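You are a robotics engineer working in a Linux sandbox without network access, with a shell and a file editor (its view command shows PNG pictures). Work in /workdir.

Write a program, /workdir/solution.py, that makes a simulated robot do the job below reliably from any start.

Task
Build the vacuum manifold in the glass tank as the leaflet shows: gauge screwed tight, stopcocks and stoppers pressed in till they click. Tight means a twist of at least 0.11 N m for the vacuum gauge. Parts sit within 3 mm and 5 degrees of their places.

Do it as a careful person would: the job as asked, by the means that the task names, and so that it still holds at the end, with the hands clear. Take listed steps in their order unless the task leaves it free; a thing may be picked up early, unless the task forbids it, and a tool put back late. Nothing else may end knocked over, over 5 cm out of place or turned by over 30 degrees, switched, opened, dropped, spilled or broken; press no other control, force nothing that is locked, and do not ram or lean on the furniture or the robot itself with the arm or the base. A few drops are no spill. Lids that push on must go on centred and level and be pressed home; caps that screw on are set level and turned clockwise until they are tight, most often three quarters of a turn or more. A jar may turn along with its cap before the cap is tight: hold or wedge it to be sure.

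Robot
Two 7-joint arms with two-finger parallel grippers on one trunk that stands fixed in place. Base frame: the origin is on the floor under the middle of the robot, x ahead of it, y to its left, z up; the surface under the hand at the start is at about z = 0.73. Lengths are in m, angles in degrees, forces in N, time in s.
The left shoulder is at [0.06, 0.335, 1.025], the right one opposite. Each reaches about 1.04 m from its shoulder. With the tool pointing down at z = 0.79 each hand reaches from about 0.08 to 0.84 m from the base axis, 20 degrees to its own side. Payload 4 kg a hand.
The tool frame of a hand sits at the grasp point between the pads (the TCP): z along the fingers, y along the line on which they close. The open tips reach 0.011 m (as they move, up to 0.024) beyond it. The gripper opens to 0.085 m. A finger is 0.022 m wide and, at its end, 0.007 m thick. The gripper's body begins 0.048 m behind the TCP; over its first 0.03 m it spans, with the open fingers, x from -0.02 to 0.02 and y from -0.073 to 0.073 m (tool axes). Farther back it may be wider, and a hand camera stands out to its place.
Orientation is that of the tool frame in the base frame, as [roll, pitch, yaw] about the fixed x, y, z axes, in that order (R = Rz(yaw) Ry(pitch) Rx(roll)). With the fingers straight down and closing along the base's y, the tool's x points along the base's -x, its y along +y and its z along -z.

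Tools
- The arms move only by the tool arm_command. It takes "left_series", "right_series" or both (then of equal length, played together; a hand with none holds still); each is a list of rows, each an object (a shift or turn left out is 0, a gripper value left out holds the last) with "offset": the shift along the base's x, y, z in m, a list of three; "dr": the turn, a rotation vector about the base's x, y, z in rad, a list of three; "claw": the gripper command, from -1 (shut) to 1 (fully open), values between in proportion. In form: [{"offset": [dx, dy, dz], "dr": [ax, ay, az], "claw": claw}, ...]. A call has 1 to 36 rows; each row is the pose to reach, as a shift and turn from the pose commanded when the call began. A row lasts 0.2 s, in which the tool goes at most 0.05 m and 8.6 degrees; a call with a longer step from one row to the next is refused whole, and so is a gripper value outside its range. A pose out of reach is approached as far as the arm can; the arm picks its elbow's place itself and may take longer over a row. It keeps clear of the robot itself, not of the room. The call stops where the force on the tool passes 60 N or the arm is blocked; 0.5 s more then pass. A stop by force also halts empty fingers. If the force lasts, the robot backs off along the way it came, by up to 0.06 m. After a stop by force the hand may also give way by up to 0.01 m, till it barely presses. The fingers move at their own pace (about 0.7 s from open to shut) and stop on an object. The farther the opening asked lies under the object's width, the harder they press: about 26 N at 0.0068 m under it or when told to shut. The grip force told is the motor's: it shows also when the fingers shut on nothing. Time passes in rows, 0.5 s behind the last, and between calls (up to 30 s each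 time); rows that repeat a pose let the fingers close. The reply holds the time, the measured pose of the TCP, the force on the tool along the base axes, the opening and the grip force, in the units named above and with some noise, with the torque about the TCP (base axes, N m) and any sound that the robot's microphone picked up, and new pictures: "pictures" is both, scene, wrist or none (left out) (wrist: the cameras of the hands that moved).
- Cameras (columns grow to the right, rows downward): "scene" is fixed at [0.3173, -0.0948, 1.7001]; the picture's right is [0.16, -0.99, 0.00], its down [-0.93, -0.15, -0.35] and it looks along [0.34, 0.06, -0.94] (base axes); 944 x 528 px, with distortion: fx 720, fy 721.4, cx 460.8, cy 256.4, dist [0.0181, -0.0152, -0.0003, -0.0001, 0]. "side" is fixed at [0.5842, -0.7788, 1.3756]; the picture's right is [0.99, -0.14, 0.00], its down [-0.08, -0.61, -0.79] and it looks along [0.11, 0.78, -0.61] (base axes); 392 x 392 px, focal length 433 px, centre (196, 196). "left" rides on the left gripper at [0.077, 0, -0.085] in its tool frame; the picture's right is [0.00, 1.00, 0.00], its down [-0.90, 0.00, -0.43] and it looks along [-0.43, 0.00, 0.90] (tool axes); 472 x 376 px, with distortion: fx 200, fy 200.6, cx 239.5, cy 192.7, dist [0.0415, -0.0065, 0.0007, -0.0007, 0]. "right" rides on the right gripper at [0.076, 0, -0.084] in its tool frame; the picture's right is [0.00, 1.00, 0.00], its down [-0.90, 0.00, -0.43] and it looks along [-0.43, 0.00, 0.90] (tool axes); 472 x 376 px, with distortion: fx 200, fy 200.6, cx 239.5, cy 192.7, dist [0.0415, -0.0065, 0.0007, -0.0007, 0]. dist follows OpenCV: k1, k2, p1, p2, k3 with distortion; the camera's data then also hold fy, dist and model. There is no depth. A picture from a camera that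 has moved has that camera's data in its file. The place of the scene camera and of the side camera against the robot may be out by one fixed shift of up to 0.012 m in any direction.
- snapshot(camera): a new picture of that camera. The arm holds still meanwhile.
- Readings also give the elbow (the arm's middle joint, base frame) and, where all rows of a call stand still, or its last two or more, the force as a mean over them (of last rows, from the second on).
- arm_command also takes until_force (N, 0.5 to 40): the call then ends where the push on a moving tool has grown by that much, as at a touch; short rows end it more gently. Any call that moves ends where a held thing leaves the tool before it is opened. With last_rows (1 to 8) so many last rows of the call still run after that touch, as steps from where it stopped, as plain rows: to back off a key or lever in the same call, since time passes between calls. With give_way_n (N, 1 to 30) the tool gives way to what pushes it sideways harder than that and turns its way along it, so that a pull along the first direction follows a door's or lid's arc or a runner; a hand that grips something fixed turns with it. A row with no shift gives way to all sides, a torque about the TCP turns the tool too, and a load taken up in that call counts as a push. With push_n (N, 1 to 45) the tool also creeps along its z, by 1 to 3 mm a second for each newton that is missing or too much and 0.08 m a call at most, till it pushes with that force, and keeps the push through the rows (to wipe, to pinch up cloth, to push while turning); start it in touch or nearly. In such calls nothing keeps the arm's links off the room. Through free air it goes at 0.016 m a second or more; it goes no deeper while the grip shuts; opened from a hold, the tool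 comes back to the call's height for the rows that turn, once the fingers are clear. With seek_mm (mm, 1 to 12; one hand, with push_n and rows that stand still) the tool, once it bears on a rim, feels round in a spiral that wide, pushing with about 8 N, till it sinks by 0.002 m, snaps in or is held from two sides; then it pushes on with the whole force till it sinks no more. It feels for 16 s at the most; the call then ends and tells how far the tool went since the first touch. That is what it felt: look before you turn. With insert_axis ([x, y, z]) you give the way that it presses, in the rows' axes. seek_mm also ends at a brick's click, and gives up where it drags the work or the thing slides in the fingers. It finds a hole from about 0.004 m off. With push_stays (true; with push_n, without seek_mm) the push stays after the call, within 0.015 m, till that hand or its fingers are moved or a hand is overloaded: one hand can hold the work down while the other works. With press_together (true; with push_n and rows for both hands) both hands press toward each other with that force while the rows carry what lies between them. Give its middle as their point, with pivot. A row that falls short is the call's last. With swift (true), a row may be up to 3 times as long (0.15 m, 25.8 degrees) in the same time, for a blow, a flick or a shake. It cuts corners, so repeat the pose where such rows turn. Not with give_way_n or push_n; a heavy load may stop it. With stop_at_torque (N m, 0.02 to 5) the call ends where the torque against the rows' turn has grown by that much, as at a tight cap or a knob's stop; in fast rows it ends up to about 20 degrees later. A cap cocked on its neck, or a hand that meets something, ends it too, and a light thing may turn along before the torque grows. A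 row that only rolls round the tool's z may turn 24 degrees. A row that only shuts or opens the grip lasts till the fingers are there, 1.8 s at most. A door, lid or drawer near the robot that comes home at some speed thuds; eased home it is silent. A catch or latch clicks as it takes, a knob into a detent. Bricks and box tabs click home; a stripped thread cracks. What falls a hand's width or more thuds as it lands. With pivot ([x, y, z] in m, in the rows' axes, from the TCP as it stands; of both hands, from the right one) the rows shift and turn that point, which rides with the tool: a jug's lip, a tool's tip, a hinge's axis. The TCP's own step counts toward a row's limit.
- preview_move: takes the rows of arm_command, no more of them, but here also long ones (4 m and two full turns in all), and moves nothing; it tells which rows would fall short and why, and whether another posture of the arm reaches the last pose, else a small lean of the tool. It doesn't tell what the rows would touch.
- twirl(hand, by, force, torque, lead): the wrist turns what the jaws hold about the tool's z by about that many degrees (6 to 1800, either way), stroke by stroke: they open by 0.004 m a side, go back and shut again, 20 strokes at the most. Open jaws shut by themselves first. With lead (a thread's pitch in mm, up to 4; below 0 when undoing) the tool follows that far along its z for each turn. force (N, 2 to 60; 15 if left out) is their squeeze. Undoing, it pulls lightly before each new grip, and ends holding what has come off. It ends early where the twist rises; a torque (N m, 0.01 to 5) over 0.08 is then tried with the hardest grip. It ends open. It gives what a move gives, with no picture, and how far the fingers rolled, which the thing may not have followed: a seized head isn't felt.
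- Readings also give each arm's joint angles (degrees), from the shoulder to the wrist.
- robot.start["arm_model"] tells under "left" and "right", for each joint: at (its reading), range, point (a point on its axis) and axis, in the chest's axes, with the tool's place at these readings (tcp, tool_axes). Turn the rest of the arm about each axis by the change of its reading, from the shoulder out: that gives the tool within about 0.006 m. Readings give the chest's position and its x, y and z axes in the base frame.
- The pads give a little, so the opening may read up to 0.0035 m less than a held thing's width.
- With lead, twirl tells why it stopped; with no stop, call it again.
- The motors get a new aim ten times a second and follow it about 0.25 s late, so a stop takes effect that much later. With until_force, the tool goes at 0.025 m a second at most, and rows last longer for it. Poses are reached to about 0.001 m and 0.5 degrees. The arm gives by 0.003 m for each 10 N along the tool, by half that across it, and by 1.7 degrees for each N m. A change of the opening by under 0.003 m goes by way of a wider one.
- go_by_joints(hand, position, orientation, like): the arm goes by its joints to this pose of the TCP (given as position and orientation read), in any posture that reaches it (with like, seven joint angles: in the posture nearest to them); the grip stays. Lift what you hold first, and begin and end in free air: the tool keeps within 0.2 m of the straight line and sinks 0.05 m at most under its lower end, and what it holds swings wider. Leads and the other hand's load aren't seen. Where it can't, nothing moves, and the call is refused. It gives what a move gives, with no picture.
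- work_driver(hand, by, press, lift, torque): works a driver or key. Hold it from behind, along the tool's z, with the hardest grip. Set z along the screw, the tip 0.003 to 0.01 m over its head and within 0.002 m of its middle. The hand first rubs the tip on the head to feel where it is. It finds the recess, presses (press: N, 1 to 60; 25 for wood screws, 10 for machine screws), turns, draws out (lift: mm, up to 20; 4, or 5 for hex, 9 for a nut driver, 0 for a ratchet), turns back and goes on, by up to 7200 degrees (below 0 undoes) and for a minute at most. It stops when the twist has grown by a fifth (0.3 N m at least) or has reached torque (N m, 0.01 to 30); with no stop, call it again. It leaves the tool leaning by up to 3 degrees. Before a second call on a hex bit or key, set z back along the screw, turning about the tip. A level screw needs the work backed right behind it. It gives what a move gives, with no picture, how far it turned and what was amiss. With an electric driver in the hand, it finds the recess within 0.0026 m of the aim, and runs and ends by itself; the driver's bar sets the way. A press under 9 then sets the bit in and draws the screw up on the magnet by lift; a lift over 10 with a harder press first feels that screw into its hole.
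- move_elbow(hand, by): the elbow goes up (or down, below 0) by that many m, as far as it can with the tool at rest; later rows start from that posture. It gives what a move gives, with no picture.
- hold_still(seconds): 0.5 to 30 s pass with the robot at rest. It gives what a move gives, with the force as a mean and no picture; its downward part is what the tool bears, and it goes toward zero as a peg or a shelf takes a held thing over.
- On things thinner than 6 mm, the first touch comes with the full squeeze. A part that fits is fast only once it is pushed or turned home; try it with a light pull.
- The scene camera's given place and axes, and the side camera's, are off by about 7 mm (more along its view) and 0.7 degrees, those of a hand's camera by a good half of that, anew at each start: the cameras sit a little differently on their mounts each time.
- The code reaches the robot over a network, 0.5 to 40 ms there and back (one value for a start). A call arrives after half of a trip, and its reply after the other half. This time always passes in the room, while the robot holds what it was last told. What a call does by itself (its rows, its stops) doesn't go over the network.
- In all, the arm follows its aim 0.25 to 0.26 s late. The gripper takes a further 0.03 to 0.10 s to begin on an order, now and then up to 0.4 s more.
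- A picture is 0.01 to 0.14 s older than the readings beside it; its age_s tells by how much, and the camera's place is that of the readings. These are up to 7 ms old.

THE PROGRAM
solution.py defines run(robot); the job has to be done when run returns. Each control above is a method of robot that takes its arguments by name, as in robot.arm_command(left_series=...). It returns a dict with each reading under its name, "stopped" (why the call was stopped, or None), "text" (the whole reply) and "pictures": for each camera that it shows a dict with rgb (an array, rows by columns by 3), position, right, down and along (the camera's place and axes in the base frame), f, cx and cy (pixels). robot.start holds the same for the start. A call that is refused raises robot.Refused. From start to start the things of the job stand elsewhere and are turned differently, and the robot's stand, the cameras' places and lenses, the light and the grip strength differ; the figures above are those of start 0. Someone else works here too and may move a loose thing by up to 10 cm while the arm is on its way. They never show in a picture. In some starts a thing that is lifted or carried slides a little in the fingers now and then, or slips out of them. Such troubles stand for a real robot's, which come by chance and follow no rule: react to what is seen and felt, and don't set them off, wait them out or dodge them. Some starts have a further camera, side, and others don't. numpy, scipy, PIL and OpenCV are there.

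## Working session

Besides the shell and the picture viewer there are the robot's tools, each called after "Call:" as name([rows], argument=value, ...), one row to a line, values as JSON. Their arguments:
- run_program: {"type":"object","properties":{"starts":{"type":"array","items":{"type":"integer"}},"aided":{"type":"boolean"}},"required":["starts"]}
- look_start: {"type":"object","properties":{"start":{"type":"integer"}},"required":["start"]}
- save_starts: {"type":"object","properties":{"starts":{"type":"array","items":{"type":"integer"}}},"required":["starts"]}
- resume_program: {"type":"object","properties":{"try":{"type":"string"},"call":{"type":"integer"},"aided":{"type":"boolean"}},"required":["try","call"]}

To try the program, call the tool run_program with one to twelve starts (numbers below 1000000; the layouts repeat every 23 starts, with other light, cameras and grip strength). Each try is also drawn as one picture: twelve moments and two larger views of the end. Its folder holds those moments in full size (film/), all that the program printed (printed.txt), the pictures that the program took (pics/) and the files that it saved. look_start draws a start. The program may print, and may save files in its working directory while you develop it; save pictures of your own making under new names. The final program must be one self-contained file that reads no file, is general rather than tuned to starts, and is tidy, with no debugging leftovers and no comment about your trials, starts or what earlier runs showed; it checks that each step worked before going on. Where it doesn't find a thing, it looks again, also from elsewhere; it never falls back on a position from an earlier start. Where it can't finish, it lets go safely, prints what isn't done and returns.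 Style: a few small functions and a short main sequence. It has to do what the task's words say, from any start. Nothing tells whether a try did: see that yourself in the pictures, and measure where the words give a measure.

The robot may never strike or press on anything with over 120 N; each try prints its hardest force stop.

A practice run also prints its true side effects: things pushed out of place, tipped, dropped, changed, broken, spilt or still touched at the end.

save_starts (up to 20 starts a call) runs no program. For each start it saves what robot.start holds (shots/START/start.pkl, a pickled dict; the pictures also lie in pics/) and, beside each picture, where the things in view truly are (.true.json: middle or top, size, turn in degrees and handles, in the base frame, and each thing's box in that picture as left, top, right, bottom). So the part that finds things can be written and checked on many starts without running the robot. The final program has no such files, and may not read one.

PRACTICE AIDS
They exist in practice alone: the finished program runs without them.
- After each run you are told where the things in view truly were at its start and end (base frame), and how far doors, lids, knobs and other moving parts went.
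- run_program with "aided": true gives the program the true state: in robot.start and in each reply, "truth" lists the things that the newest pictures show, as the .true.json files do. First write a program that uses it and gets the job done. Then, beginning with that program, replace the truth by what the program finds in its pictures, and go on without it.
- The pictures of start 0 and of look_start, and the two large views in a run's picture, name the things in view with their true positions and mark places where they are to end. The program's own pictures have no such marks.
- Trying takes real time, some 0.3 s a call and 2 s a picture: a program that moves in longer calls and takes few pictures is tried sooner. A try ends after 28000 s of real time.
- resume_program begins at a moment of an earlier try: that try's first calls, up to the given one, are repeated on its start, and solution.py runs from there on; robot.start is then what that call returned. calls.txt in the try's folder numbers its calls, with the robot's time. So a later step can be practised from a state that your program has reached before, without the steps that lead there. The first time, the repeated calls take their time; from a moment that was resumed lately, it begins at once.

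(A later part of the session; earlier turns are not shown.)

```bash
cd /workdir; cat src/h_plan.py src/i_act.py src/j_job.py
```

```text
# ---------------------------------------------------------------- choosing a grasp

Grip = namedtuple('Grip', 'width low high alike')
GRIPS = {'rack': Grip(14, 46, 81, 180), 'gasket': Grip(60, 6, 11, 180), 'cover': Grip(60, 5, 18, 180),
         'tube': Grip(16, 40, 75, 15), 'gauge': Grip(37.7, 23, 40, 15), 'stopcock': Grip(14.5, 9, 33, 360),
         'stopper': Grip(17.8, 7, 19, 15), **dict.fromkeys(CARTRIDGES, Grip(19.4, 61.5, 70, 15))}
LEANS = np.array([0, 8, 16, 25, 35, 45, 55, 70, 90, 110, 125, 135])
SPARE, NARROW = np.array([22, 11, 5]), np.array([0, 0.6, 1.6])
Move = namedtuple('Move', 'cost arm grasp opening seat spin release')


class Seat:
    """A place for a part on a base: a thing, another seat or None for the table. The part sinks into it by
    depth, the last of which it may drop. A seat that is not final is only a rest on the way."""

    def __init__(self, kind, base, offset, depth=0, drop=0, final=True):
        self.kind, self.base, self.offset, self.depth, self.drop, self.final = kind, base, offset, depth, drop, final
        self.thing = None

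    @property
    def footing(self):
        return getattr(self.base, 'thing', self.base)

    @property
    def goal(self):
        return (self.footing.pose if self.footing else self.base.goal if self.base else frame()) @ self.offset


def sunk(thing, things):
    """How far a part has to rise to be clear of the hole that it may stand in."""
    return max(support(thing.middle + Z * 100, [t for t in things if t is not thing]) - thing.skin[:, 2].min(), 0)


@functools.cache
def grasps(kind):
    """Poses of the tool in the part's frame, by turn about its axis and by style, and what speaks against each."""
    width, low, high, _ = GRIPS[kind]
    long = width > 50
    styles = lattice(np.unique([LEANS, -LEANS]), (2, 4, 7, 11), (-50, -25, 0, 25, 50) if long else (-5, 0, 5))
    lean, depth, aside = styles[np.abs(styles[:, 0]) < 30 if long else (styles[:, 2] == 0) | (np.abs(styles[:, 0]) > 30)].T
    tools = (frame(np.outer(aside * long, X) + Z * max(high - 6, (low + high) / 2), turn(np.outer(lean, Y)) @ DOWN)
             @ frame(np.outer(aside * (not long), X) + np.outer(depth - fingertip(width), Z)))
    line = local(tools, np.outer(spread(low, high, 0.5), Z)) + (X * long * aside[:, None])[:, None] @ tools[:, :3, :3]
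    touch = np.sum((np.abs(line[..., 0]) < 11) & (line[..., 2] < fingertip(width)), 1) / 2
    costs = 2.5 * ramp(touch, min(high - low, 12), 4) + NEVER * (touch < 4) + (11 - depth) / 8 + np.abs(aside) / 12
    tools = frame(axes=turn(np.outer(range(0, 360, 180 if long else 15), Z)))[:, None] @ tools
    costs = costs + 1.5 * (kind == 'stopcock') * ramp(tools[..., 1, 0], -0.7, 0)
    skin = local(tools, SHAPES[kind].skin[SHAPES[kind].skin[:, 2] > low - 12][::3])
    clash = [distance_to(solid, skin).min(-1) < 0.7 for solid in hand_shape(round(width + 3)).solids[:7]]
    return tools, costs + NEVER * np.any(clash, 0)


class Planner:
    """Weighs the ways to take a part to a seat, also by way of places where it is set down and gripped anew."""

    def __init__(self, bench, thing, later=()):
        self.bench, self.thing, self.kind = bench, thing, thing.kind
        self.others = bench.others(thing)
        self.now, self.then = Relief(self.others, bench.wall), Relief([*self.others, *later], bench.wall)
        self.beside = Relief(self.others[:1], bench.beside)
        self.tools, self.own = grasps(self.kind)

    def crowding(self, tools, relief):
        """For each of SPARE, what speaks against these poses of the hand, opened by so much more."""
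        skins = [apply(np.float32(tools), np.float32(hand_shape(round(GRIPS[self.kind].width + spare)).skin))
                 for spare in (0, *SPARE)]
        shut, *opened = map(relief.crowding, skins)
        return np.maximum(shut, opened).T + NARROW + 3 * (self.beside.depth(skins[0], 0) > 0)[:, None]

    def table(self, pose, relief, lift=0):
        """By arm, turn and style: what speaks against that grasp on the part in this pose."""
        tools = pose @ self.tools
        lean = 180 - tilt(tools)
        strain = np.array([np.maximum(arm.strain(tools), arm.strain(shifted(tools, Z * (lift + 25))))
                           for arm in self.bench.arms])
        costs, open_ = np.full(lean.shape, float(NEVER)), (self.own.min(0) < NEVER) & (lean < 58) & (strain.min(0) < 1)
        costs[open_] = self.crowding(tools[open_], relief).min(1) if open_.any() else NEVER
        return costs + lean / 12 + strain + NEVER * (strain >= 1)

    def arrivals(self, seat, relief, alike):
        """The tables for a seat, with the part turned about its axis by each multiple of an angle."""
        table = self.table(shifted(seat.goal, Z * seat.drop), relief, seat.depth - seat.drop)
        return [(np.roll(table, -angle * table.shape[1] // 360, 1), seat, angle) for angle in range(0, 360, alike)]

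    def free_spots(self, count):
        """The places on the table, near the robot, that are farthest from everything."""
        leaflet = self.others[0]
        spots = apply(table_frame(leaflet), lattice(spread(-290, 290, 8), spread(-335, -40, 8), [0]))
        points = np.concatenate([thing.skin[::3] for thing in self.bench.things])
        room = KDTree(points[:, :2]).query(spots[:, :2])[0]
        for _ in range(count):
            best = np.argmax(np.minimum(room, 80) - norm(spots - [520, 0, TABLE]) / 20)
            if room[best] > self.thing.shape.radius + 6:
                yield spots[best]
            room = np.minimum(room, norm(spots - spots[best]) / 2)

    def upright_rests(self):
        for stand in self.others:
            for pose in homes(stand, self.kind, 1.5):
                seat = Seat(self.kind, stand, pose, stand.shape.height - pose[2, 3], final=False)
                if not any(t.shape.small and norm((t.middle - seat.goal[:3, 3])[:2]) < 32 for t in self.others):
                    yield seat, 1
        for spot in self.free_spots(3):
            yield Seat(self.kind, None, frame(spot), final=False), 0 if self.kind == 'stopper' else 6

    def lying_rests(self):
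        for spot, angle in itertools.product(self.free_spots(2), range(0, 360, 45)):
            pose = set_down(self.kind, turn(Z * angle) @ turn(X * 90) @ turn(Z * 180))
            pose = shifted(pose, spot - apply(pose, self.thing.shape.middle) * [1, 1, 0])
            yield Seat(self.kind, None, pose, final=False), 0

    def moves(self, seat, detours, direct=True):
        """The first moves of the ways to the seat with up to so many rests, the best first."""
        options = self.arrivals(seat, self.then, GRIPS[self.kind].alike)
        final = len(options)
        for rests in (self.upright_rests, self.lying_rests)[:detours]:
            onward = self.own + np.min([table for table, *_ in options], 0)
            for rest, extra in rests():
                for table, _, angle in self.arrivals(rest, self.then, 15):
                    if tilt(rest.goal) < 1 or GRIPS[self.kind].alike == 15 or not 110 < angle < 250:
                        options.append((table + np.min(table + onward) + 3 + extra, rest, angle))
        options = options[0 if direct else final:]
        onward = np.array([table for table, *_ in options] or [self.own[None] + NEVER])
        totals = self.own + self.table(self.thing.pose, self.now, sunk(self.thing, self.others)) + onward.min(0)
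        while totals.min() < NEVER:
            best = arm, *grasp = np.unravel_index(np.argmin(totals), totals.shape)
            _, seat, angle = options[np.argmin(onward[(slice(None), *best)])]
            tool, spin = self.tools[tuple(grasp)], frame(axes=turn(Z * angle))
            ends = [(self.thing.pose @ tool, self.now), (shifted(seat.goal, Z * seat.drop) @ spin @ tool, self.then)]
            opening, release = (GRIPS[self.kind].width + SPARE[np.argmin(self.crowding(pose[None], relief))]
                                for pose, relief in ends)
            yield Move(totals[best], self.bench.arms[arm], tool, opening, seat, spin, release)
            totals[arm][norm(self.tools[..., :3, 2] - tool[:3, 2]) + norm(self.tools[..., :3, 1] - tool[:3, 1]) < 0.3] = NEVER


# ---------------------------------------------------------------- picking and placing

DOWNWARD = {'insert_axis': [0, 0, -1]}
PRESS = {'rack': 3, 'gasket': 5, 'cover': 8, 'gauge': 4, 'stopcock': 5, 'stopper': 4}
CLICKS = ('stopcock', 'stopper')
SEEKERS = ('gauge', 'stopcock', *CARTRIDGES)
EDGING = [(-1.5, -1.5, 2.5, 3, 5), (-1.5, -1.5, -2.3, 3, 5), (0.7, -1.5, -2.3, 3, 5), (0.7, -1.5, -2.3, 0, 5),
          (0.7, 1, -2.3, 0, 5), (0.7, 1, -2.5, 0, 0), (0, 0, -4, 0, 0)]
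TIGHT = 0.22


def hover(bench, arm, focus, where, height, opening=None):
    """Come down to this height over where(), a pose that follows the thing in focus, and look at it."""
    def tips():
        return apply(where(), Z * 20)

    tall = max([OVERHEAD] + [t.skin[:, 2].max() for t in bench.others(arm.load)[1:]
                             if norm((t.middle - tips())[:2]) < 120 + t.shape.radius])
    safe = tall + 12 - apply(where(), arm.outline())[:, 2].min()
    bench.travel(arm, arm.shaft(where(), 0, max(safe, height))[-1], opening)
    bench.check(arm, tips(), focus)
    if safe > height + 15:
        arm.go(arm.shaft(where(), safe, height), 20)
        bench.check(arm, tips(), focus)


def grip(arm, thing):
    """Shut the fingers on the thing, which thereby comes to their middle and squares up with them."""
    arm.grip(0)
    if not -3.5 < arm.opening - GRIPS[thing.kind].width < 2:
        raise Trouble(f'the fingers did not shut on the {thing.kind} as they should')
    hold = inv(arm.pose) @ thing.pose
    middle = apply(hold, Z * GRIPS[thing.kind].high)
    level = hold[:3, 2] if thing.shape.small or thing.kind == 'rack' else hold[:3, 0]
    hold = turned(hold, np.degrees(np.cross(level, unit(level * [1, 0, 1]))), middle)
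    arm.load, arm.hold = thing, shifted(hold, -Y * middle[1])


def pick(bench, thing, move):
    arm, planned = move.arm, thing.pose
    clear = thing.skin[:, 2].max() - apply(thing.pose @ move.grasp, hand_shape(round(move.opening)).skin)[:, 2].min()
    hover(bench, arm, thing, lambda: thing.pose @ move.grasp, clear + 15, move.opening)
    if norm(gap(planned, thing.pose)[0]) > 5:
        raise Trouble(f'the {thing.kind} stands a little elsewhere than planned for')
    tool = thing.pose @ move.grasp
    arm.go(arm.shaft(tool, arm.pose[2, 3] - tool[2, 3], clear + 3), 12)
    arm.settle(shifted(tool, Z * (clear + 3)), 1)
    if arm.follow([tool], 4, until_force=4) and arm.pose[2, 3] > tool[2, 3] + 2:
        raise Trouble(f'the fingers met something on their way to the {thing.kind}')
    arm.settle(tool)
    grip(arm, thing)
    arm.rise(sunk(thing, bench.things) + 20)


def way_in(seat, attempt):
    """Poses of the part, in the seat's frame, that bring its foot into the opening. A small part comes straight
    down, a little elsewhere at each attempt; a long one goes in with one end first, and then with one side."""
    shape = SHAPES[seat.kind]
    if shape.small:
        return frame(heading(attempt * 140) * 0.7 * (attempt > 1) + np.outer([2.5, -4], Z) + Z * seat.depth)
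    corner, flip = shape.skin[shape.skin[:, 2] < 0.1].max(0), frame(axes=turn(Z * 180 * attempt))
    return np.array([flip @ frame(corner + [x, y, seat.depth + z], turn([-roll, pitch, 0])) @ frame(-corner) @ flip
                     for x, y, z, pitch, roll in EDGING])


def enter(arm, seat, spin):
    """Get the foot of the load into the seat; where dabbing fails, feel round for the way in."""
    def inside():
        return local(seat.goal, arm.load.pose[:3, 3])[2] < seat.depth - 2

    for attempt in range(3 if seat.kind in SEEKERS else 7):
        poses = seat.goal @ way_in(seat, attempt) @ spin @ inv(arm.hold)
        arm.go(poses[:1], 8)
        arm.settle(poses[0], 0.5)
        arm.follow(poses[1:], 1, until_force=2.5 if arm.load.shape.small else 5)
        log('   dab', attempt, local(seat.goal, arm.load.pose[:3, 3]) - Z * seat.depth, gap(seat.goal @ spin, arm.load.pose)[1])
        if inside():
            return True
    if seat.kind in SEEKERS:
        arm.command([arm.pose] * 3, push_n=5, seek_mm=4, **DOWNWARD)
    return inside()


def lower(arm, seat, spin):
    """Lower the load into the seat. Returns how much is left to go."""
    tool = seat.goal @ spin @ inv(arm.hold)
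    if not seat.depth:
        arm.settle(shifted(tool, Z * 2.5))
    if not seat.depth or enter(arm, seat, spin):
        for height, step in (seat.drop + 4, 5), (seat.drop or -1, 1.2):
            if arm.pose[2, 3] - tool[2, 3] > height + step:
                arm.follow([shifted(arm.pose, Z * (tool[2, 3] + height - arm.pose[2, 3]))], step, until_force=2.5)
        if seat.final and seat.kind in PRESS:
            arm.command([arm.pose] * 6, push_n=PRESS[seat.kind], give_way_n=1, **DOWNWARD)
    return arm.pose[2, 3] - tool[2, 3] - seat.drop


def let_go(arm, opening, rise):
    arm.load = None
    arm.grip(opening)
    arm.rise(rise)


def best_outlook(arm, pose, base):
    """The shift of the hand that lets its camera see most of the base, past the load."""
    shifts = np.concatenate([heading(np.arange(0, 360, 30)) * far for far in (60, 100)])
    points = apply(base.pose, base.shape.edges[:, 0])

    def seen(tool):
        camera = tool @ arm.camera.on_hand
        clear = ~hidden(camera[:3, 3], points, [Thing(arm.load.kind, tool @ arm.hold)])
        return np.mean(arm.camera.sees(arm.camera.pixels(points, camera)) * clear) - ramp(arm.strain(tool), 0.7, 1)

    return max(shifts, key=lambda shift: seen(shifted(pose, shift)) - norm(shift) / 500)


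def place(bench, move):
    """Put the load in the move's seat, and see that it is there."""
    arm, seat, thing, base = move.arm, move.seat, move.arm.load, move.seat.footing

    def tool():
        return seat.goal @ move.spin @ inv(arm.hold)

    aside = 0 * Z if thing.shape.small else best_outlook(arm, shifted(tool(), Z * (seat.depth + 30)), base)
    hover(bench, arm, base, lambda: shifted(tool(), aside), seat.depth + 30)
    arm.go([shifted(tool(), Z * max(arm.pose[2, 3] - tool()[2, 3], seat.depth + 10)), shifted(tool(), Z * (seat.depth + 6))], 15)
    heard = len(arm.sounds)
    log('   aim', thing.kind, seat.goal[:3, 3])
    left = lower(arm, seat, move.spin)
    log('   left', round(left, 1), 'off', (arm.pose - tool())[:2, 3], arm.sounds[heard:])
    if not -3 < left < 2 + 3 * (seat.final and thing.kind == 'gauge'):
        arm.rise(seat.depth + 10 - left, 6)
        raise Trouble(f'the {thing.kind} did not go in')
    thing.pose = shifted(seat.goal @ move.spin, (arm.pose - tool())[:3, 3] * [1, 1, 0] * (not base))
    let_go(arm, move.release, seat.drop + 45)
    if seat.final:
        seat.thing, thing.base, thing.pose = thing, base, seat.goal
    pose, score = bench.refit(thing, [arm.view()], slack_of(thing))
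    log('   placed', thing.kind, round(score, 2), *gap(thing.pose, pose), tdiff(Thing(thing.kind, pose)))


def strokes(bench, gauge):
    """The arm and the poses of its hand, round the gauge clockwise, that make the longest stroke."""
    relief, best = Relief(bench.others(gauge), bench.wall), (0, None, None)
    for arm, lean in itertools.product(bench.arms, (0, 8, -8, 16, -16, 25, -25)):
        tool = frame(Z * 35, turn(Y * lean) @ DOWN) @ frame(Z * (7 - fingertip(38)))
        poses = frame(gauge.pose[:3, 3], turn(np.outer(np.arange(0, -720, -7.5), Z))) @ tool
        free = (arm.strain(shifted(poses, Z * 10)) < 0.8) & (relief.crowding(apply(poses, hand_shape(54).skin)) < 2)
        runs, count = ndimage.label(free)
        for run in (poses[runs == i + 1] for i in range(count)):
            best = max(best, (len(run) - abs(lean) / 2 - 4 * arm.parked, arm, run), key=lambda option: option[0])
    return best[1:]


def creep(arm, poses, axis):
    """Turn on in small steps; returns whether the twist about the upright axis came up to TIGHT."""
    def twist():
        return arm.torque[2] + np.cross(arm.pose[:3, 3] - axis, arm.force)[2] / 1000

    rest = twist()
    for pose in paced(poses, 10, 4):
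        arm.command([frame([*pose[:2, 3], arm.pose[2, 3]], pose[:3, :3])] * 3, push_n=5, **DOWNWARD)
        log('   twist', round(twist() - rest, 2))
        if twist() - rest > TIGHT:
            return True
    return False


def screw_in(bench, gauge):
    """Turn the gauge clockwise in strokes till the twist rises, and then slowly till it is tight."""
    arm, poses = strokes(bench, gauge)
    log('   stroke', arm.hand, len(poses), tilt(poses[0]))
    around, snug = inv(gauge.pose) @ poses, False
    hover(bench, arm, gauge.base, lambda: gauge.pose @ around[0], 30, 54)
    poses = gauge.pose @ around
    for _ in range(30):
        arm.go([poses[0]], 8)
        arm.settle(poses[0])
        arm.grip(0)
        if abs(arm.opening - GRIPS['gauge'].width) > 3:
            raise Trouble('the fingers did not shut on the gauge as they should')
        if snug and creep(arm, poses[:8], gauge.middle):
            return let_go(arm, 54, 40)
        snug = not snug and arm.follow(shifted(poses, Z * (arm.pose - poses[0])[2, 3]), push_n=5, stop_at_torque=0.15, **DOWNWARD)
        arm.grip(54)
        arm.go(poses[np.argmin(norm(gap(poses, arm.pose)[1]))::-1])
    raise Trouble('the gauge did not get tight')


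# ---------------------------------------------------------------- the job

def leaflet_seats(tank):
    """The seats of all parts, in the leaflet's order."""
    rack, gasket = Seat('rack', tank, frame(Z * 12), 84), Seat('gasket', tank, frame(Z * 90), 6)
    tubes = [Seat('tube', rack, frame((x, 0, 4)), 42, 9 * (abs(x) > 50)) for x in sorted(PORTS, key=abs, reverse=True)]
    cover = Seat('cover', gasket, frame(Z * 6), 5)
    stopcocks = [Seat('stopcock', cover, frame((x, 0, 9)), 9) for x in PORTS]
    cartridges = [Seat(colour, cover, frame((x, 0, 32)), 10) for colour, x in zip(CARTRIDGES, PORTS)]
    stoppers = [Seat('stopper', below, frame(Z * 63), 7) for below in cartridges]
    return [rack, *tubes, gasket, cover, Seat('gauge', cover, frame(Z * 10), 8), *stopcocks, *cartridges, *stoppers]


def feasible(bench, thing, move):
    arm, start = move.arm, thing.pose @ move.grasp
    end, relief = shifted(move.seat.goal, Z * move.seat.drop) @ move.spin @ move.grasp, bench.relief(arm)
    bench.park(*[other for other in bench.arms if other is not arm])
    return arm.manages(np.r_[arm.route(start, relief), arm.route(end, relief, start)])


def best_move(bench, things, seat, later=(), direct=True):
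    """One of the things and the first move that takes it toward the seat, or to a rest if direct is false."""
    planners = [Planner(bench, thing, later) for thing in things]
    for detours in (0, 1, 2)[not direct:1 + 2 * things[0].shape.small]:
        options = [(planner.thing, move) for planner in planners
                   for move in itertools.islice(planner.moves(seat, detours, direct), 5)]
        for thing, move in sorted(options, key=lambda option: option[1].cost):
            if (move.cost < 10 + 12 * detours or detours == 2 or not thing.shape.small) and feasible(bench, thing, move):
                log('MOVE', thing.kind, thing.middle, round(tilt(thing.pose)), move.arm.hand, round(move.cost, 1), 'lean', round(180 - tilt(move.grasp)),
                    'open', move.opening, move.release, 'to', 'seat' if move.seat is seat else (move.seat.base and move.seat.base.kind, move.seat.goal[:3, 3], round(tilt(move.seat.goal))))
                return thing, move
    raise Trouble(f'there is no way to take the {seat.kind} to its place')


def carry(bench, thing, move):
    pick(bench, thing, move)
    for _ in range(4):
        try:
            return place(bench, move)
        except Trouble as trouble:
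            log('TROUBLE', trouble)
    raise Trouble(f'the {thing.kind} did not go in')


def set_aside(bench, thing, seats):
    """Move a small part to where it is in nobody's way and can be fetched in its turn."""
    seat = next(seat for seat in seats if seat.kind == thing.kind and not seat.thing)
    later = [Thing(s.kind, s.goal) for s in seats[:seats.index(seat)] if not s.thing]
    while True:
        _, move = best_move(bench, [thing], seat, later, False)
        carry(bench, thing, move)
        if tilt(move.seat.goal) < 1:
            return
        bench.inspect(thing)


def hemmed_in(bench, thing, seats):
    """Whether the part will be much harder to grip in its turn, with the manifold half built, than it is now."""
    last = max(i for i, seat in enumerate(seats) if seat.kind == thing.kind)
    earlier = [Thing(seat.kind, seat.goal) for seat in seats[:last]]
    gone = {t.kind for t in earlier} - {thing.kind}
    planner = Planner(bench, thing)
    then = Relief([t for t in planner.others if t.kind not in gone] + earlier, bench.wall)
    now, later = (np.min(planner.own + planner.table(thing.pose, relief)) for relief in (planner.now, then))
    log('   hem', thing.kind, thing.middle, round(now, 1), round(later, 1))
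    return later > max(5.5, now + 2)


def overhanging(bench, thing):
    """The small parts that reach over a thing."""
    inner = apply(thing.pose, thing.shape.skin - thing.shape.normals * 1.5)
    return [other for other in bench.loose() if other is not thing and other.shape.small and not thing.shape.small
            and norm(other.middle - thing.middle) < 130 and Relief([other], 0).depth(inner, 0) > 0]


def fill(bench, seat, seats):
    while not seat.thing:
        things = [thing for thing in bench.loose() if thing.kind == seat.kind]
        for other in overhanging(bench, things[0]):
            set_aside(bench, other, seats)
        thing, move = best_move(bench, things, seat)
        carry(bench, thing, move)
    if seat.kind == 'gauge':
        screw_in(bench, seat.thing)


def build(bench):
    bench.survey()
    seats = leaflet_seats(bench.the('tank'))
    for thing in bench.loose():
        if thing.shape.small and thing.kind != 'tube' and hemmed_in(bench, thing, seats):
            set_aside(bench, thing, seats)
    for seat in seats:
        fill(bench, seat, seats)
```

```bash
cd /workdir; cat dev/debug.py dev/m2.py dev/res.sh dev/lg.sh dev/build.sh dev/two.sh dev/p2.py dev/sub.py dev/v.py
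```

```text
# ---- development only
import pickle, time, builtins, traceback, io
np.set_printoptions(precision=1, suppress=True, linewidth=200)
_log = open('log.txt', 'w'); _shots = []; _calls = [0]; _t0 = time.time(); _now = [0]; _truth = []
def log(*a): builtins.print(f'[{_calls[0]} {_now[0]:.0f}]', *a, file=_log, flush=True)
_NAME = {'manifold tank': 'tank', 'collecting rack': 'rack', 'tank gasket': 'gasket', 'manifold cover': 'cover', 'collecting tube': 'tube', 'vacuum gauge': 'gauge', 'stopcock': 'stopcock', 'cartridge stopper': 'stopper'}
def tdiff(thing):
    """truth minus estimate"""
    same = [t for t in _truth if _NAME.get(t['name'], t['name'].split()[0]) == thing.kind]
    mid = apply(thing.pose, thing.shape.middle - Y * 2.7 * (thing.kind == 'stopcock'))
    if not same: return ''
    t = min(same, key=lambda t: norm(np.array(t['centre']) * 1000 - mid)); d = np.array(t['centre']) * 1000 - mid
    per = {'stopcock': 360, 'tank': 360}.get(thing.kind, 0 if thing.shape.small else 180)
    if norm(d) > 30: return 'T?'
    return f"T{d} tilt {t['tilt']}" + (f" dyaw {(t['yaw'] - bearing(thing.pose[:3, 0]) + per / 2) % per - per / 2:.1f}" if per else '')
class Spy:
    def __init__(s, robot): s.r = robot; s.start = robot.start; s.Refused = robot.Refused; s.last = dict(robot.start)
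    def __getattr__(s, name):
        if name.startswith('__'): raise AttributeError(name)
        def call(**kw):
            try: r = getattr(s.r, name)(**kw)
            except s.Refused as e: log('REFUSED', name, e); raise
            s.last.update(r); _calls[0] += 1; _now[0] = r.get('time_s', _now[0])
            ex = [l for l in r['text'].split('\n') if l and not any(l.startswith(k) for k in ('left_', 'right_', 'time_s', 'chest', 'left joints', 'right joints'))]
            if name == 'snapshot':
                h = kw['camera']; p = dict(r['pictures'][h]); p['rgb'] = cv2.imencode('.png', p['rgb'])[1]; _truth[:] = r.get('truth') or []
                _shots.append(dict(p, cam=h, call=_calls[0], state={k: v for k, v in s.last.items() if k not in ('pictures', 'text', 'arm_model')})); log('  snap', len(_shots) - 1, h)
            elif name == 'preview_move':
                if 'every row is in reach' not in r['text']: log('  preview', ' '.join(ex)[:300])
            else:
                h = kw.get('hand') or ('left' if 'left_series' in kw else 'right' if 'right_series' in kw else s.__dict__.get('h', 'left')); rows = kw.get(h + '_series', []); s.h = h
                log('  ', h[0], name[:3], len(rows), *[f'{k}={v}' for k, v in kw.items() if 'series' not in k and k not in ('insert_axis', 'position', 'orientation', 'like', 'hand')], 'p', np.array(r[h + '_position']) * 1000, 'w', round(r[h + '_grip_width'] * 1000, 1),
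                    'F', r[h + '_ft_force'], 'Mz', r[h + '_wrist_torque'][2], *(['q', np.int_(r[h + '_joint angles']), 'el', round(r[h + '_elbow'][2], 2)] if len(rows) > 8 else []), *[e[:60] if e.startswith('stopped in') and 'changed by' in e else e[:250] for e in ex])
            return r
        return call
def save(extra=None): pickle.dump((_shots, extra), open('shots.pkl', 'wb'))
class _P(pickle.Pickler):
    def persistent_id(s, o):
        if isinstance(o, type) and globals().get(o.__name__) is o and o.__module__ == Thing.__module__: return ('class', o.__name__)
        if isinstance(o, Spy): return ('robot', 0)
        if o is LEAFLET: return ('class', 'LEAFLET')
        if isinstance(o, Shape): return ('shape', next(k for k in SHAPES if SHAPES[k] is o))
def dump(obj, name):
    import gzip
    with gzip.open(name, 'wb', 1) as f: _P(f).dump(obj)
def undump(name, robot):
    import gzip
    class U(pickle.Unpickler):
        def persistent_load(s, p): return globals()[p[1]] if p[0] == 'class' else robot if p[0] == 'robot' else SHAPES[p[1]]
    return U(gzip.open(name)).load()
def checkpoint(bench, seats):
    b = copy.copy(bench); b.wall = b.beside = None; b.arms = [copy.copy(a) for a in bench.arms]
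    for a in b.arms:
        a.camera = copy.copy(a.camera); a.camera.rgb = a.camera.smooth = a.camera.classes = None
    dump((b, seats, _calls[0]), f'ck_{_calls[0]}.gz'); log('CHECKPOINT', _calls[0])
def restore(name, robot):
    b, seats, _calls[0] = undump(name, robot); b.wall, b.beside = surroundings(b.things[0]); return b, seats
RESUME = None
_fill = fill
def fill(bench, seat, seats):
    if not seat.thing: checkpoint(bench, seats)
    _fill(bench, seat, seats)
def run(robot):
    spy = Spy(robot)
    try:
        if RESUME:
            b, seats = restore(RESUME, spy)
            for seat in seats:
                if not seat.thing: fill(b, seat, seats)
        else:
            b = Bench(spy); build(b)
        for a in b.arms: b.park(a)
    except Exception: log(traceback.format_exc()); print('EXC', traceback.format_exc()[-200:])
    print('real', round(time.time() - _t0)); save()
#!/bin/bash
# res.sh RUN CALL: build for resuming
cd /workdir; bash dev/build.sh ${3:-m2}; sed -i "s#^RESUME = None#RESUME = '$(ls -d /workdir/runs/$1*)/ck_$2.gz'#" solution.py; grep "^RESUME" solution.py
#!/bin/bash
# lg.sh RUNPREFIX FROM TO [grep -v pattern]: compact view of a log between two patterns
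f=$(ls /workdir/runs/$1*/log.txt | head -1)
sed -n "/$2/,/$3/p" $f | grep -v "${4:-snap [0-9]}" | sed 's/ q \[.*\] el [0-9.]*//; s/\[ */[/g; s/  */ /g; s/stopped in row \([0-9]*\) ([a-z]* hand): the force on the tool changed.*/STOP\1/; s/until_force/uf/; s/ arm / /; s/the [a-z]* tool went since the first touch/went/' | cut -c1-${W:-170}
#!/bin/bash
cd /workdir; cat src/[a-y]_*.py dev/debug.py dev/$1.py > solution.py; python3 -m py_compile solution.py && wc -l solution.py
cd /workdir/dev; S=$1; shift; L=("$@"); h=$(( (${#L[@]}+1)/2 )); export OMP_NUM_THREADS=1 OPENBLAS_NUM_THREADS=1
(python3 $S "${L[@]:0:$h}" > /tmp/a.txt 2>&1 &  python3 $S "${L[@]:$h}" > /tmp/b.txt 2>&1; wait); cat /tmp/a.txt /tmp/b.txt | sed 's/array//g; s/np.float64//g; s/\[ /[/g; s/  */ /g' | cut -c1-600
from p1 import *
import lib
def mock_carry(b,t,m):
    t.pose=m.seat.goal@m.spin
    if m.seat.base is not None and getattr(m.seat.base,'thing',m.seat.base) in b.built: m.seat.thing=t; t.pose=m.seat.goal; b.built.append(t)
out=[]
def mlog(*a):
    if a[0]=='MOVE':
        k=a[1]; rest=a[-1]
        if rest!='seat' or a[5]>7.5: out.append(f"{k[:3]+k[-2:]}{np.int_(a[2][:2])}{'/%d'%a[3] if a[3] else ''}:{a[4][0]}{a[5]:.0f}/{a[7]}"+('' if rest=='seat' else f">{(rest[0] or 'table')[:5]}{rest[2] or ''}"))
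lib.carry=mock_carry; lib.log=mlog; lib.feasible=lambda *a:True; lib.screw_in=lambda b,g:out.append('screw%s%d/%d'%((lambda a,p:(a.hand[0],len(p),180-tilt(p[0])))(*strokes(b,g))))
Bench.survey=lambda s:None; Bench.inspect=lambda s,t:None
for n in map(int,sys.argv[1:]):
    b=bench_of(n); b.built=[b.the('tank')]; t0=time.time(); out.clear()
    if n==19: b.things.append(Thing('stopcock',frame((727,121,737.5),turn(Z*12)@turn(Y*-88)@turn(Z*0))))
    try: build(b)
    except Trouble as e: out.append(str(e))
    print(n,f'{time.time()-t0:.0f}s',*out,flush=True)
def sub(f,a,b,n=1):
    f='/workdir/'+f; s=open(f).read(); assert a in s,(f,a); open(f,'w').write(s.replace(a,b) if n==0 else s.replace(a,b,n))
from lib import *
run=sys.argv[1]; shots,_=pickle.load(open(glob.glob(f'/workdir/runs/{run}*/shots.pkl')[0],'rb'))
s=float(os.environ.get('S',1.3)); ims=[]
for i in map(int,sys.argv[2:]):
    p=shots[i]; im=cv2.imdecode(p['rgb'],1)[...,::-1].copy(); h=p['cam']
    print(i,h,p['state'].get(h+'_position'),p['state'].get(h+'_orientation'))
    if 'BOX' in os.environ:
        x0,y0,x1,y1=map(int,os.environ['BOX'].split(',')); im=im[y0:y1,x0:x1]
    im=cv2.resize(im,None,fx=s,fy=s,interpolation=cv2.INTER_CUBIC); cv2.putText(im,str(i),(5,20),0,0.7,(0,0,255),2); ims.append(im)
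grid(ims,int(os.environ.get('C',2)))
```

```bash
cd /workdir; bash dev/res.sh 024 172; sed -n 165,176p runs/024_start6/calls.txt | cut -c1-150; ls runs/024_start6
```

```text
1697 solution.py
RESUME = '/workdir/runs/024_start6/ck_172.gz'
165 253.4 s arm_command
166 254.4 s arm_command
167 256.5 s arm_command
168 258.6 s arm_command
169 260.2 s arm_command
170 261.1 s arm_command
171 262.6 s arm_command
172 262.7 s snapshot
173 263.0 s preview_move
174 265.1 s arm_command
175 265.1 s snapshot
176 266.9 s arm_command
calls.txt
ck_100.gz
ck_127.gz
ck_148.gz
ck_172.gz
ck_56.gz
ck_77.gz
film
film.png
log.txt
pics
printed.txt
shots.pkl
solution.py
```

Call:
resume_program(try="024_start6", call=172, aided=true)

```text
start 6: the program ran to its end; ended at 391 s after 81 calls; force stops 0; side effects: vm gasket is still touched; picture: runs/025_start6/film.png
truly, at the start (base frame, m): manifold tank middle [0.655, 0.027, 0.778], turned -90.0 degrees; collecting rack middle [0.513, 0.238, 0.77], turned 176.0 degrees; tank gasket middle [0.482, 0.08, 0.735], turned -108.0 degrees; manifold cover middle [0.473, -0.267, 0.739], turned 104.0 degrees; collecting tube middle [0.654, 0.312, 0.771], turned -92.0 degrees; orange cartridge middle [0.766, 0.202, 0.765], turned -5.0 degrees; collecting tube middle [0.653, 0.276, 0.771], turned -92.0 degrees; green cartridge middle [0.549, 0.333, 0.765], turned -126.0 degrees; collecting tube middle [0.652, 0.24, 0.771], turned -92.0 degrees; purple cartridge middle [0.761, 0.126, 0.765], turned -153.0 degrees; collecting tube middle [0.65, 0.204, 0.771], turned -92.0 degrees; yellow cartridge middle [0.754, -0.038, 0.765], turned -92.0 degrees; vacuum gauge middle [0.75, -0.138, 0.75], turned 75.0 degrees; stopcock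 middle [0.572, -0.059, 0.746], turned -8.0 degrees; cartridge stopper middle [0.487, -0.132, 0.739], turned 58.0 degrees; stopcock middle [0.647, -0.285, 0.746], turned -26.0 degrees
truly, at the end (base frame, m): manifold tank middle [0.655, 0.027, 0.778], turned -90.0 degrees; collecting rack middle [0.655, 0.026, 0.782], turned -90.0 degrees; tank gasket middle [0.654, 0.026, 0.838], turned 90.0 degrees; manifold cover middle [0.473, -0.267, 0.739], turned 104.0 degrees; collecting tube middle [0.655, -0.047, 0.783], turned 89.0 degrees; orange cartridge middle [0.766, 0.202, 0.765], turned -5.0 degrees; collecting tube middle [0.655, 0.066, 0.783], turned -150.0 degrees; green cartridge middle [0.549, 0.333, 0.765], turned -126.0 degrees; collecting tube middle [0.655, -0.014, 0.783], turned -150.0 degrees; purple cartridge middle [0.761, 0.126, 0.765], turned -153.0 degrees; collecting tube middle [0.655, 0.099, 0.783], turned -90.0 degrees; yellow cartridge middle [0.754, -0.038, 0.765], turned -92.0 degrees; vacuum gauge middle [0.75, -0.138, 0.75], turned 75.0 degrees; stopcock middle [0.572, -0.059, 0.746], turned -8.0 degrees; cartridge stopper middle [0.487, -0.132, 0.739], turned 58.0 degrees; stopcock middle [0.647, -0.285, 0.746], turned -26.0 degrees
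EXC     carry(bench, thing, move)
    ~~~~~^^^^^^^^^^^^^^^^^^^^
  File "solution.py", line 1570, in carry
    raise Trouble(f'the {thing.kind} did not go in')
<run_path>.Trouble: the gasket did not go in

real 240
```

```bash
cd /workdir; W=200 bash dev/lg.sh 025 CHECKP Traceback | head -120
```

```text
[172 0] CHECKPOINT 172
[173 0] MOVE gasket [482.3 79.4 735.5] 0 left 7.0 lean 0 open 82 82 to seat
[174 265] l 7 p [481.8 81.2 861.8] w 82.4 F [-1.0, 0.4, -0.1] Mz -0.02
[175 265] seen tank nan was 0.86 [0. 0. 0.] 0.0 T[0. 0.3 0. ] tilt 0 dyaw 0.0
[175 265] seen * gasket 0.78 was 0.84 [-0.5 0.2 0. ] -0.0 T[0.2 0.4 -0.5] tilt 0 dyaw 0.0
[175 265] seen stopper 0.81 was 0.82 [-1. -0.6 0. ] 0.0 T?
[176 267] l 6 p [480.3 77.9 769.7] w 82.4 F [0.4, -0.2, -0.1] Mz 0.01
[177 267] seen tank nan was 0.86 [0. 0. 0.] 0.0 T[0. 0.3 0. ] tilt 0 dyaw 0.0
[177 267] seen * gasket 0.86 was 0.84 [-0. -0.3 0. ] 0.1 T[0.2 0.7 -0.5] tilt 0 dyaw -0.1
[177 267] seen stopper nan was 0.82 [0. 0. 0.] 0.0 T?
[178 268] l 3 p [481.7 79.5 756.3] w 82.4 F [-0.3, 0.7, 0.9] Mz 0.0
[179 269] l 3 uf=4 p [481.9 79.2 750. ] w 82.4 F [-0.3, 0.0, -0.5] Mz 0.0
[180 270] l 2 p [481.8 79.2 751.2] w 82.4 F [0.9, -0.2, -0.7] Mz 0.02
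[181 272] l 1 p [481.5 79.4 751.5] w 59.7 F [0.4, 0.4, 0.2] Mz 0.01
[182 273] l 3 p [481.5 78.2 771. ] w 59.7 F [0.4, -0.6, 0.8] Mz -0.01
[183 279] l 28 p [684.8 80.1 877. ] w 59.7 F [0.7, -0.8, -0.8] Mz 0.01
[184 279] hold gasket 0.17 change 1.6 [-0.9 0.1 0.2] [0. -0.7 0. ] T[0. -0.3 0.2] tilt 0 dyaw 0.3
[184 279] seen * tank 0.84 was 0.86 [0.3 -0. 0. ] -0.0 T[-0.2 0.3 0. ] tilt 0 dyaw 0.0
[184 279] seen tube stand nan was 0.67 [0. 0. 0.] 0.0 
[184 279] seen stopper 0.8 was 0.82 [-0.4 -0.2 0. ] 0.0 T?
[184 279] seen purple 0.85 was 0.7 [-0. 0.1 0. ] 0.0 T[-0.2 0.5 0. ] tilt 0
[184 279] seen yellow nan was 0.61 [0. 0. 0.] 0.0 T[0.3 0.9 0. ] tilt 0
[185 281] l 7 p [655.7 26.2 852.5] w 59.7 F [0.7, -0.1, -0.4] Mz 0.02
[185 281] aim gasket [655.2 26.7 820. ]
[186 282] l 2 p [656. 26.5 856.8] w 59.7 F [-0.3, -0.6, 0.5] Mz -0.03
[187 287] l 21 uf=5 p [656.3 25.7 847.6] w 59.7 F [-2.0, -0.1, 1.4] Mz -0.01 STOP18
[187 287] dab 0 [1. 0.4 0.1] [-0.2 1.9 -0.2]
[188 288] l 3 p [655.2 26.9 855.9] w 59.7 F [-0.5, 0.1, -0.9] Mz 0.0
[189 289] l 2 p [654.5 27.1 855.8] w 59.7 F [0.7, -0.8, -0.8] Mz -0.04
[190 290] l 2 p [654.4 26. 856.6] w 59.7 F [0.7, 0.5, -0.7] Mz 0.02
[191 291] l 2 p [654.6 27. 856. ] w 59.7 F [-0.1, -0.7, -0.2] Mz -0.01
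[192 295] l 20 uf=5 p [654.7 27.3 847.1] w 59.7 F [-0.8, 0.1, 1.9] Mz 0.01 STOP19
[192 295] dab 1 [-0.6 -0.5 -0.4] [-0.1 0. 0. ]
[193 296] l 3 p [654.9 27.4 855.9] w 59.7 F [1.4, -0.3, 0.8] Mz 0.02
[194 297] l 2 p [656.6 26.7 856.4] w 59.7 F [0.9, 0.1, -0.2] Mz 0.0
[195 298] l 2 p [655.8 26.8 857.3] w 59.7 F [-0.5, -0.3, -0.8] Mz 0.01
[196 302] l 21 uf=5 p [656.2 27.3 847.3] w 59.7 F [-0.7, 4.8, 1.6] Mz -0.11 STOP15
[196 302] dab 2 [-0.7 -0.7 -0.1] [0.1 4.6 0. ]
[197 303] l 3 p [653.6 26.3 855.1] w 59.7 F [0.5, 0.7, -0.3] Mz -0.01
[198 304] l 2 p [655.6 25.5 856.6] w 59.7 F [0.7, -0.3, 0.4] Mz -0.02
[199 305] l 2 p [655.5 26.6 856.4] w 59.7 F [-0.4, -1.0, -0.2] Mz -0.02
[200 306] l 2 p [652.8 26.8 857.3] w 59.7 F [-0.2, 0.2, -0.3] Mz -0.01
[201 310] l 22 uf=5 p [654.4 26.7 846.1] w 59.7 F [1.3, 0.3, 1.0] Mz 0.04 STOP21
[201 310] dab 3 [0.2 -0.8 -1.4] [-0.7 -0.1 -0.1]
[202 312] l 3 p [655.7 27.8 856. ] w 59.7 F [0.7, 0.0, 0.2] Mz 0.01
[203 312] l 2 p [656.4 27. 856.1] w 59.7 F [0.1, 0.1, 0.4] Mz 0.0
[204 313] l 2 p [656.1 26.8 856.1] w 59.7 F [0.5, -0.1, 0.4] Mz -0.02
[205 318] l 20 uf=5 p [654.9 25.6 845.2] w 59.7 F [-1.1, -0.4, 4.8] Mz -0.09
[205 318] dab 4 [1.5 -0.3 -2.3] [-1.2 -0.1 0.2]
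[206 319] l 5 uf=2.5 p [654.8 25.8 845.1] w 59.7 F [-0.8, -0.6, 0.5] Mz -0.03 STOP4
[207 321] l 6 push_n=5 give_way_n=1 p [655.2 26.6 844.6] w 59.7 F [0.1, 0.5, 5.5] Mz 0.02
[207 321] left 3.1 off [-0. -0.1] []
[208 322] l 4 p [655.6 26.6 854.9] w 59.7 F [-0.6, 0.6, -0.8] Mz -0.01
[208 322] TROUBLE the gasket did not go in
[209 324] l 3 p [683.1 77.2 876.8] w 59.7 F [-0.3, 0.0, -0.9] Mz -0.01
[210 324] hold gasket 0.66 change 1.7 [-0.8 0.1 0.1] [0. -0.9 0. ] T[-0.2 -0.5 0.3] tilt 1 dyaw -0.1
[210 324] seen * tank 0.94 was 0.86 [0.1 0.4 0. ] 0.0 T[-0.3 -0.1 0. ] tilt 0 dyaw -0.0
[210 324] seen tube stand nan was 0.67 [0. 0. 0.] 0.0 
[210 324] seen stopper 0.8 was 0.82 [-0.5 0.1 0. ] 0.0 T?
[210 324] seen purple 0.79 was 0.7 [-0.2 0.5 0. ] 0.0 T[0.1 0.2 0. ] tilt 0
[210 324] seen yellow nan was 0.61 [0. 0. 0.] 0.0 T[0.3 0.9 0. ] tilt 0
[211 326] l 7 p [654.9 28.2 852.8] w 59.7 F [-1.0, 0.2, -0.2] Mz -0.03
[211 326] aim gasket [655.3 27.1 820. ]
[212 327] l 2 p [656.8 27.3 856.3] w 59.7 F [0.3, -0.2, -0.3] Mz 0.0
[213 328] l 2 p [655.4 27. 857.9] w 59.7 F [0.0, 0.0, -0.2] Mz 0.02
[214 328] l 2 p [656.4 27.1 855.3] w 59.7 F [0.5, 0.7, -0.1] Mz -0.01
[215 329] l 2 p [656.8 27.1 857.4] w 59.7 F [0.0, 0.3, -0.6] Mz -0.04
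[216 334] l 22 uf=5 p [655.9 27.5 844.9] w 59.7 F [0.0, 1.7, 2.8] Mz -0.03
[216 334] dab 0 [-0.2 0.6 -2.6] [-0.5 0.2 -0.1]
[217 335] l 5 uf=2.5 p [654.9 27.7 844.5] w 59.7 F [1.1, 1.1, 1.1] Mz 0.03 STOP3
[218 337] l 6 push_n=5 give_way_n=1 p [654.9 27.7 844.5] w 59.7 F [-0.8, 0.8, 4.8] Mz 0.02
[218 337] left 3.0 off [-0.4 0.6] []
[219 338] l 4 p [654.2 27.7 853.8] w 59.7 F [0.2, 0.1, 0.0] Mz 0.01
[219 338] TROUBLE the gasket did not go in
[220 340] l 3 p [685.6 78.9 878.3] w 59.7 F [0.7, -0.4, -0.6] Mz 0.01
[221 340] hold gasket 0.7 change 1.8 [-0.8 0.2 0.3] [0. -0.8 0. ] T[0.1 -0.2 0. ] tilt 0 dyaw 0.1
[221 340] seen * tank 0.92 was 0.86 [0.3 0.1 0. ] 0.1 T[-0.6 -0.2 0. ] tilt 0 dyaw -0.1
[221 340] seen tube stand nan was 0.67 [0. 0. 0.] 0.0 
[221 340] seen stopper 0.78 was 0.82 [-0.3 0.3 0. ] 0.0 T?
[221 340] seen purple 0.85 was 0.7 [0.4 0.7 0. ] 0.0 T[-0.6 -0.1 0. ] tilt 0
[221 340] seen yellow nan was 0.61 [0. 0. 0.] 0.0 T[0.3 0.9 0. ] tilt 0
[222 342] l 7 p [655.5 27. 853.2] w 59.7 F [0.0, -0.2, -1.2] Mz -0.02
[222 342] aim gasket [655.6 27.2 820. ]
[223 343] l 2 p [656.9 27.8 856. ] w 59.7 F [-0.4, 0.0, -0.9] Mz 0.05
[224 344] l 2 p [656.8 27.7 856.2] w 59.7 F [0.0, -0.2, -0.4] Mz 0.0
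[225 345] l 2 p [656.2 27.3 855.7] w 59.7 F [-1.0, -1.3, 0.2] Mz 0.0
[226 346] l 2 p [655.7 27.9 858. ] w 59.7 F [-1.3, 0.6, 0.7] Mz 0.0
[227 350] l 22 uf=5 p [656.3 27.2 847.4] w 59.7 F [0.1, 1.4, 1.2] Mz -0.05 STOP16
[227 350] dab 0 [-0.3 -1.2 -0. ] [0.6 5. -0.3]
[228 351] l 3 p [652.8 25.5 855.1] w 59.7 F [-0.4, 0.2, 0.0] Mz -0.01
[229 352] l 2 p [655.1 27.9 856.4] w 59.7 F [0.7, -0.1, 0.2] Mz -0.02
[230 352] l 2 p [655.1 27.1 856.3] w 59.7 F [0.3, 1.1, -0.4] Mz 0.0
[231 357] l 20 uf=5 p [655.6 26.1 845.8] w 59.7 F [-3.1, 1.5, 1.5] Mz -0.2
[231 357] dab 1 [1.3 -0. -1.7] [-0.5 -0. -0.1]
[232 358] l 3 p [658.4 27.8 854.3] w 59.7 F [0.7, 0.6, -0.7] Mz 0.04
[233 359] l 2 p [656.2 27.6 857. ] w 59.7 F [-0.3, -0.1, -1.4] Mz 0.02
[234 362] l 21 uf=5 p [655.8 27.2 848.1] w 59.7 F [0.0, 3.3, -1.0] Mz 0.0 STOP13
[234 362] dab 2 [-0.3 -1.7 0.7] [0.8 5.2 -0.3]
[235 364] l 3 p [654.5 25.4 855.5] w 59.7 F [-0.7, -0.2, -0.5] Mz 0.01
[236 364] l 2 p [654.7 27.7 857.3] w 59.7 F [-0.2, 0.8, 0.5] Mz 0.03
[237 365] l 2 p [655.6 26.6 855.6] w 59.7 F [0.5, -0.4, -0.6] Mz 0.01
[238 366] l 2 p [654.5 26.3 856.4] w 59.7 F [0.3, 0.8, -0.8] Mz -0.02
[239 371] l 21 uf=5 p [655.4 28.3 844.5] w 59.7 F [-0.5, 1.3, 2.6] Mz -0.06
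[239 371] dab 3 [-1.2 -0.4 -3. ] [0.2 0.4 -0.2]
[240 372] l 5 uf=2.5 p [655.4 28.4 844.6] w 59.7 F [-0.4, 0.0, 0.8] Mz 0.0 STOP4
[241 374] l 6 push_n=5 give_way_n=1 p [655.4 27.9 844.6] w 59.7 F [-1.0, 1.0, 5.6] Mz 0.01
[241 374] left 3.1 off [-0.2 0.7] []
[242 375] l 4 p [655.9 28.2 854.6] w 59.7 F [-0.2, -0.2, -0.4] Mz -0.02
[242 375] TROUBLE the gasket did not go in
[243 377] l 3 p [685.5 78.5 876.6] w 59.7 F [0.2, 0.2, -0.1] Mz -0.01
[244 377] hold gasket 0.34 change 2.1 [-1. 0.3 0.4] [0. -0.9 0. ] T[0.2 -0.6 0.8] tilt 1 dyaw -0.3
[244 377] seen * tank 0.93 was 0.86 [-0.4 -0.3 0. ] 0.0 T[-0.3 0.1 0. ] tilt 0 dyaw -0.1
[244 377] seen tube stand nan was 0.67 [0. 0. 0.] 0.0 
[244 377] seen stopper 0.8 was 0.82 [-0.5 -0.1 0. ] 0.0 T?
[244 377] seen purple 0.77 was 0.7 [-0.2 0.4 0. ] 0.0 T[0. 0.2 0. ] tilt 0
[244 377] seen yellow nan was 0.61 [0. 0. 0.] 0.0 T[0.3 0.9 0. ] tilt 0
[245 379] l 7 p [653.7 25.5 853.8] w 59.7 F [0.5, 0.7, -0.8] Mz 0.02
[245 379] aim gasket [655.3 26.9 820. ]
[246 380] l 2 p [656.4 27.6 856.4] w 59.7 F [0.1, -0.5, -0.4] Mz -0.05
[247 381] l 2 p [655.7 27.6 856.9] w 59.7 F [-0.1, 0.7, -0.8] Mz -0.02
```

```bash
cd /workdir/dev; grep -n "snap [0-9]" ../runs/025_start6/log.txt | head; S=1.5 python3 v.py 025 2 3
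```

```text
4:[175 265]   snap 0 left
9:[177 267]   snap 1 left
19:[184 279]   snap 2 left
59:[210 324]   snap 3 left
80:[221 340]   snap 4 left
116:[244 377]   snap 5 left
2 left [0.6848, 0.0801, 0.877] [179.9, -0.2, 89.7]
3 left [0.6831, 0.0772, 0.8768] [179.9, 0.0, 90.1]
```

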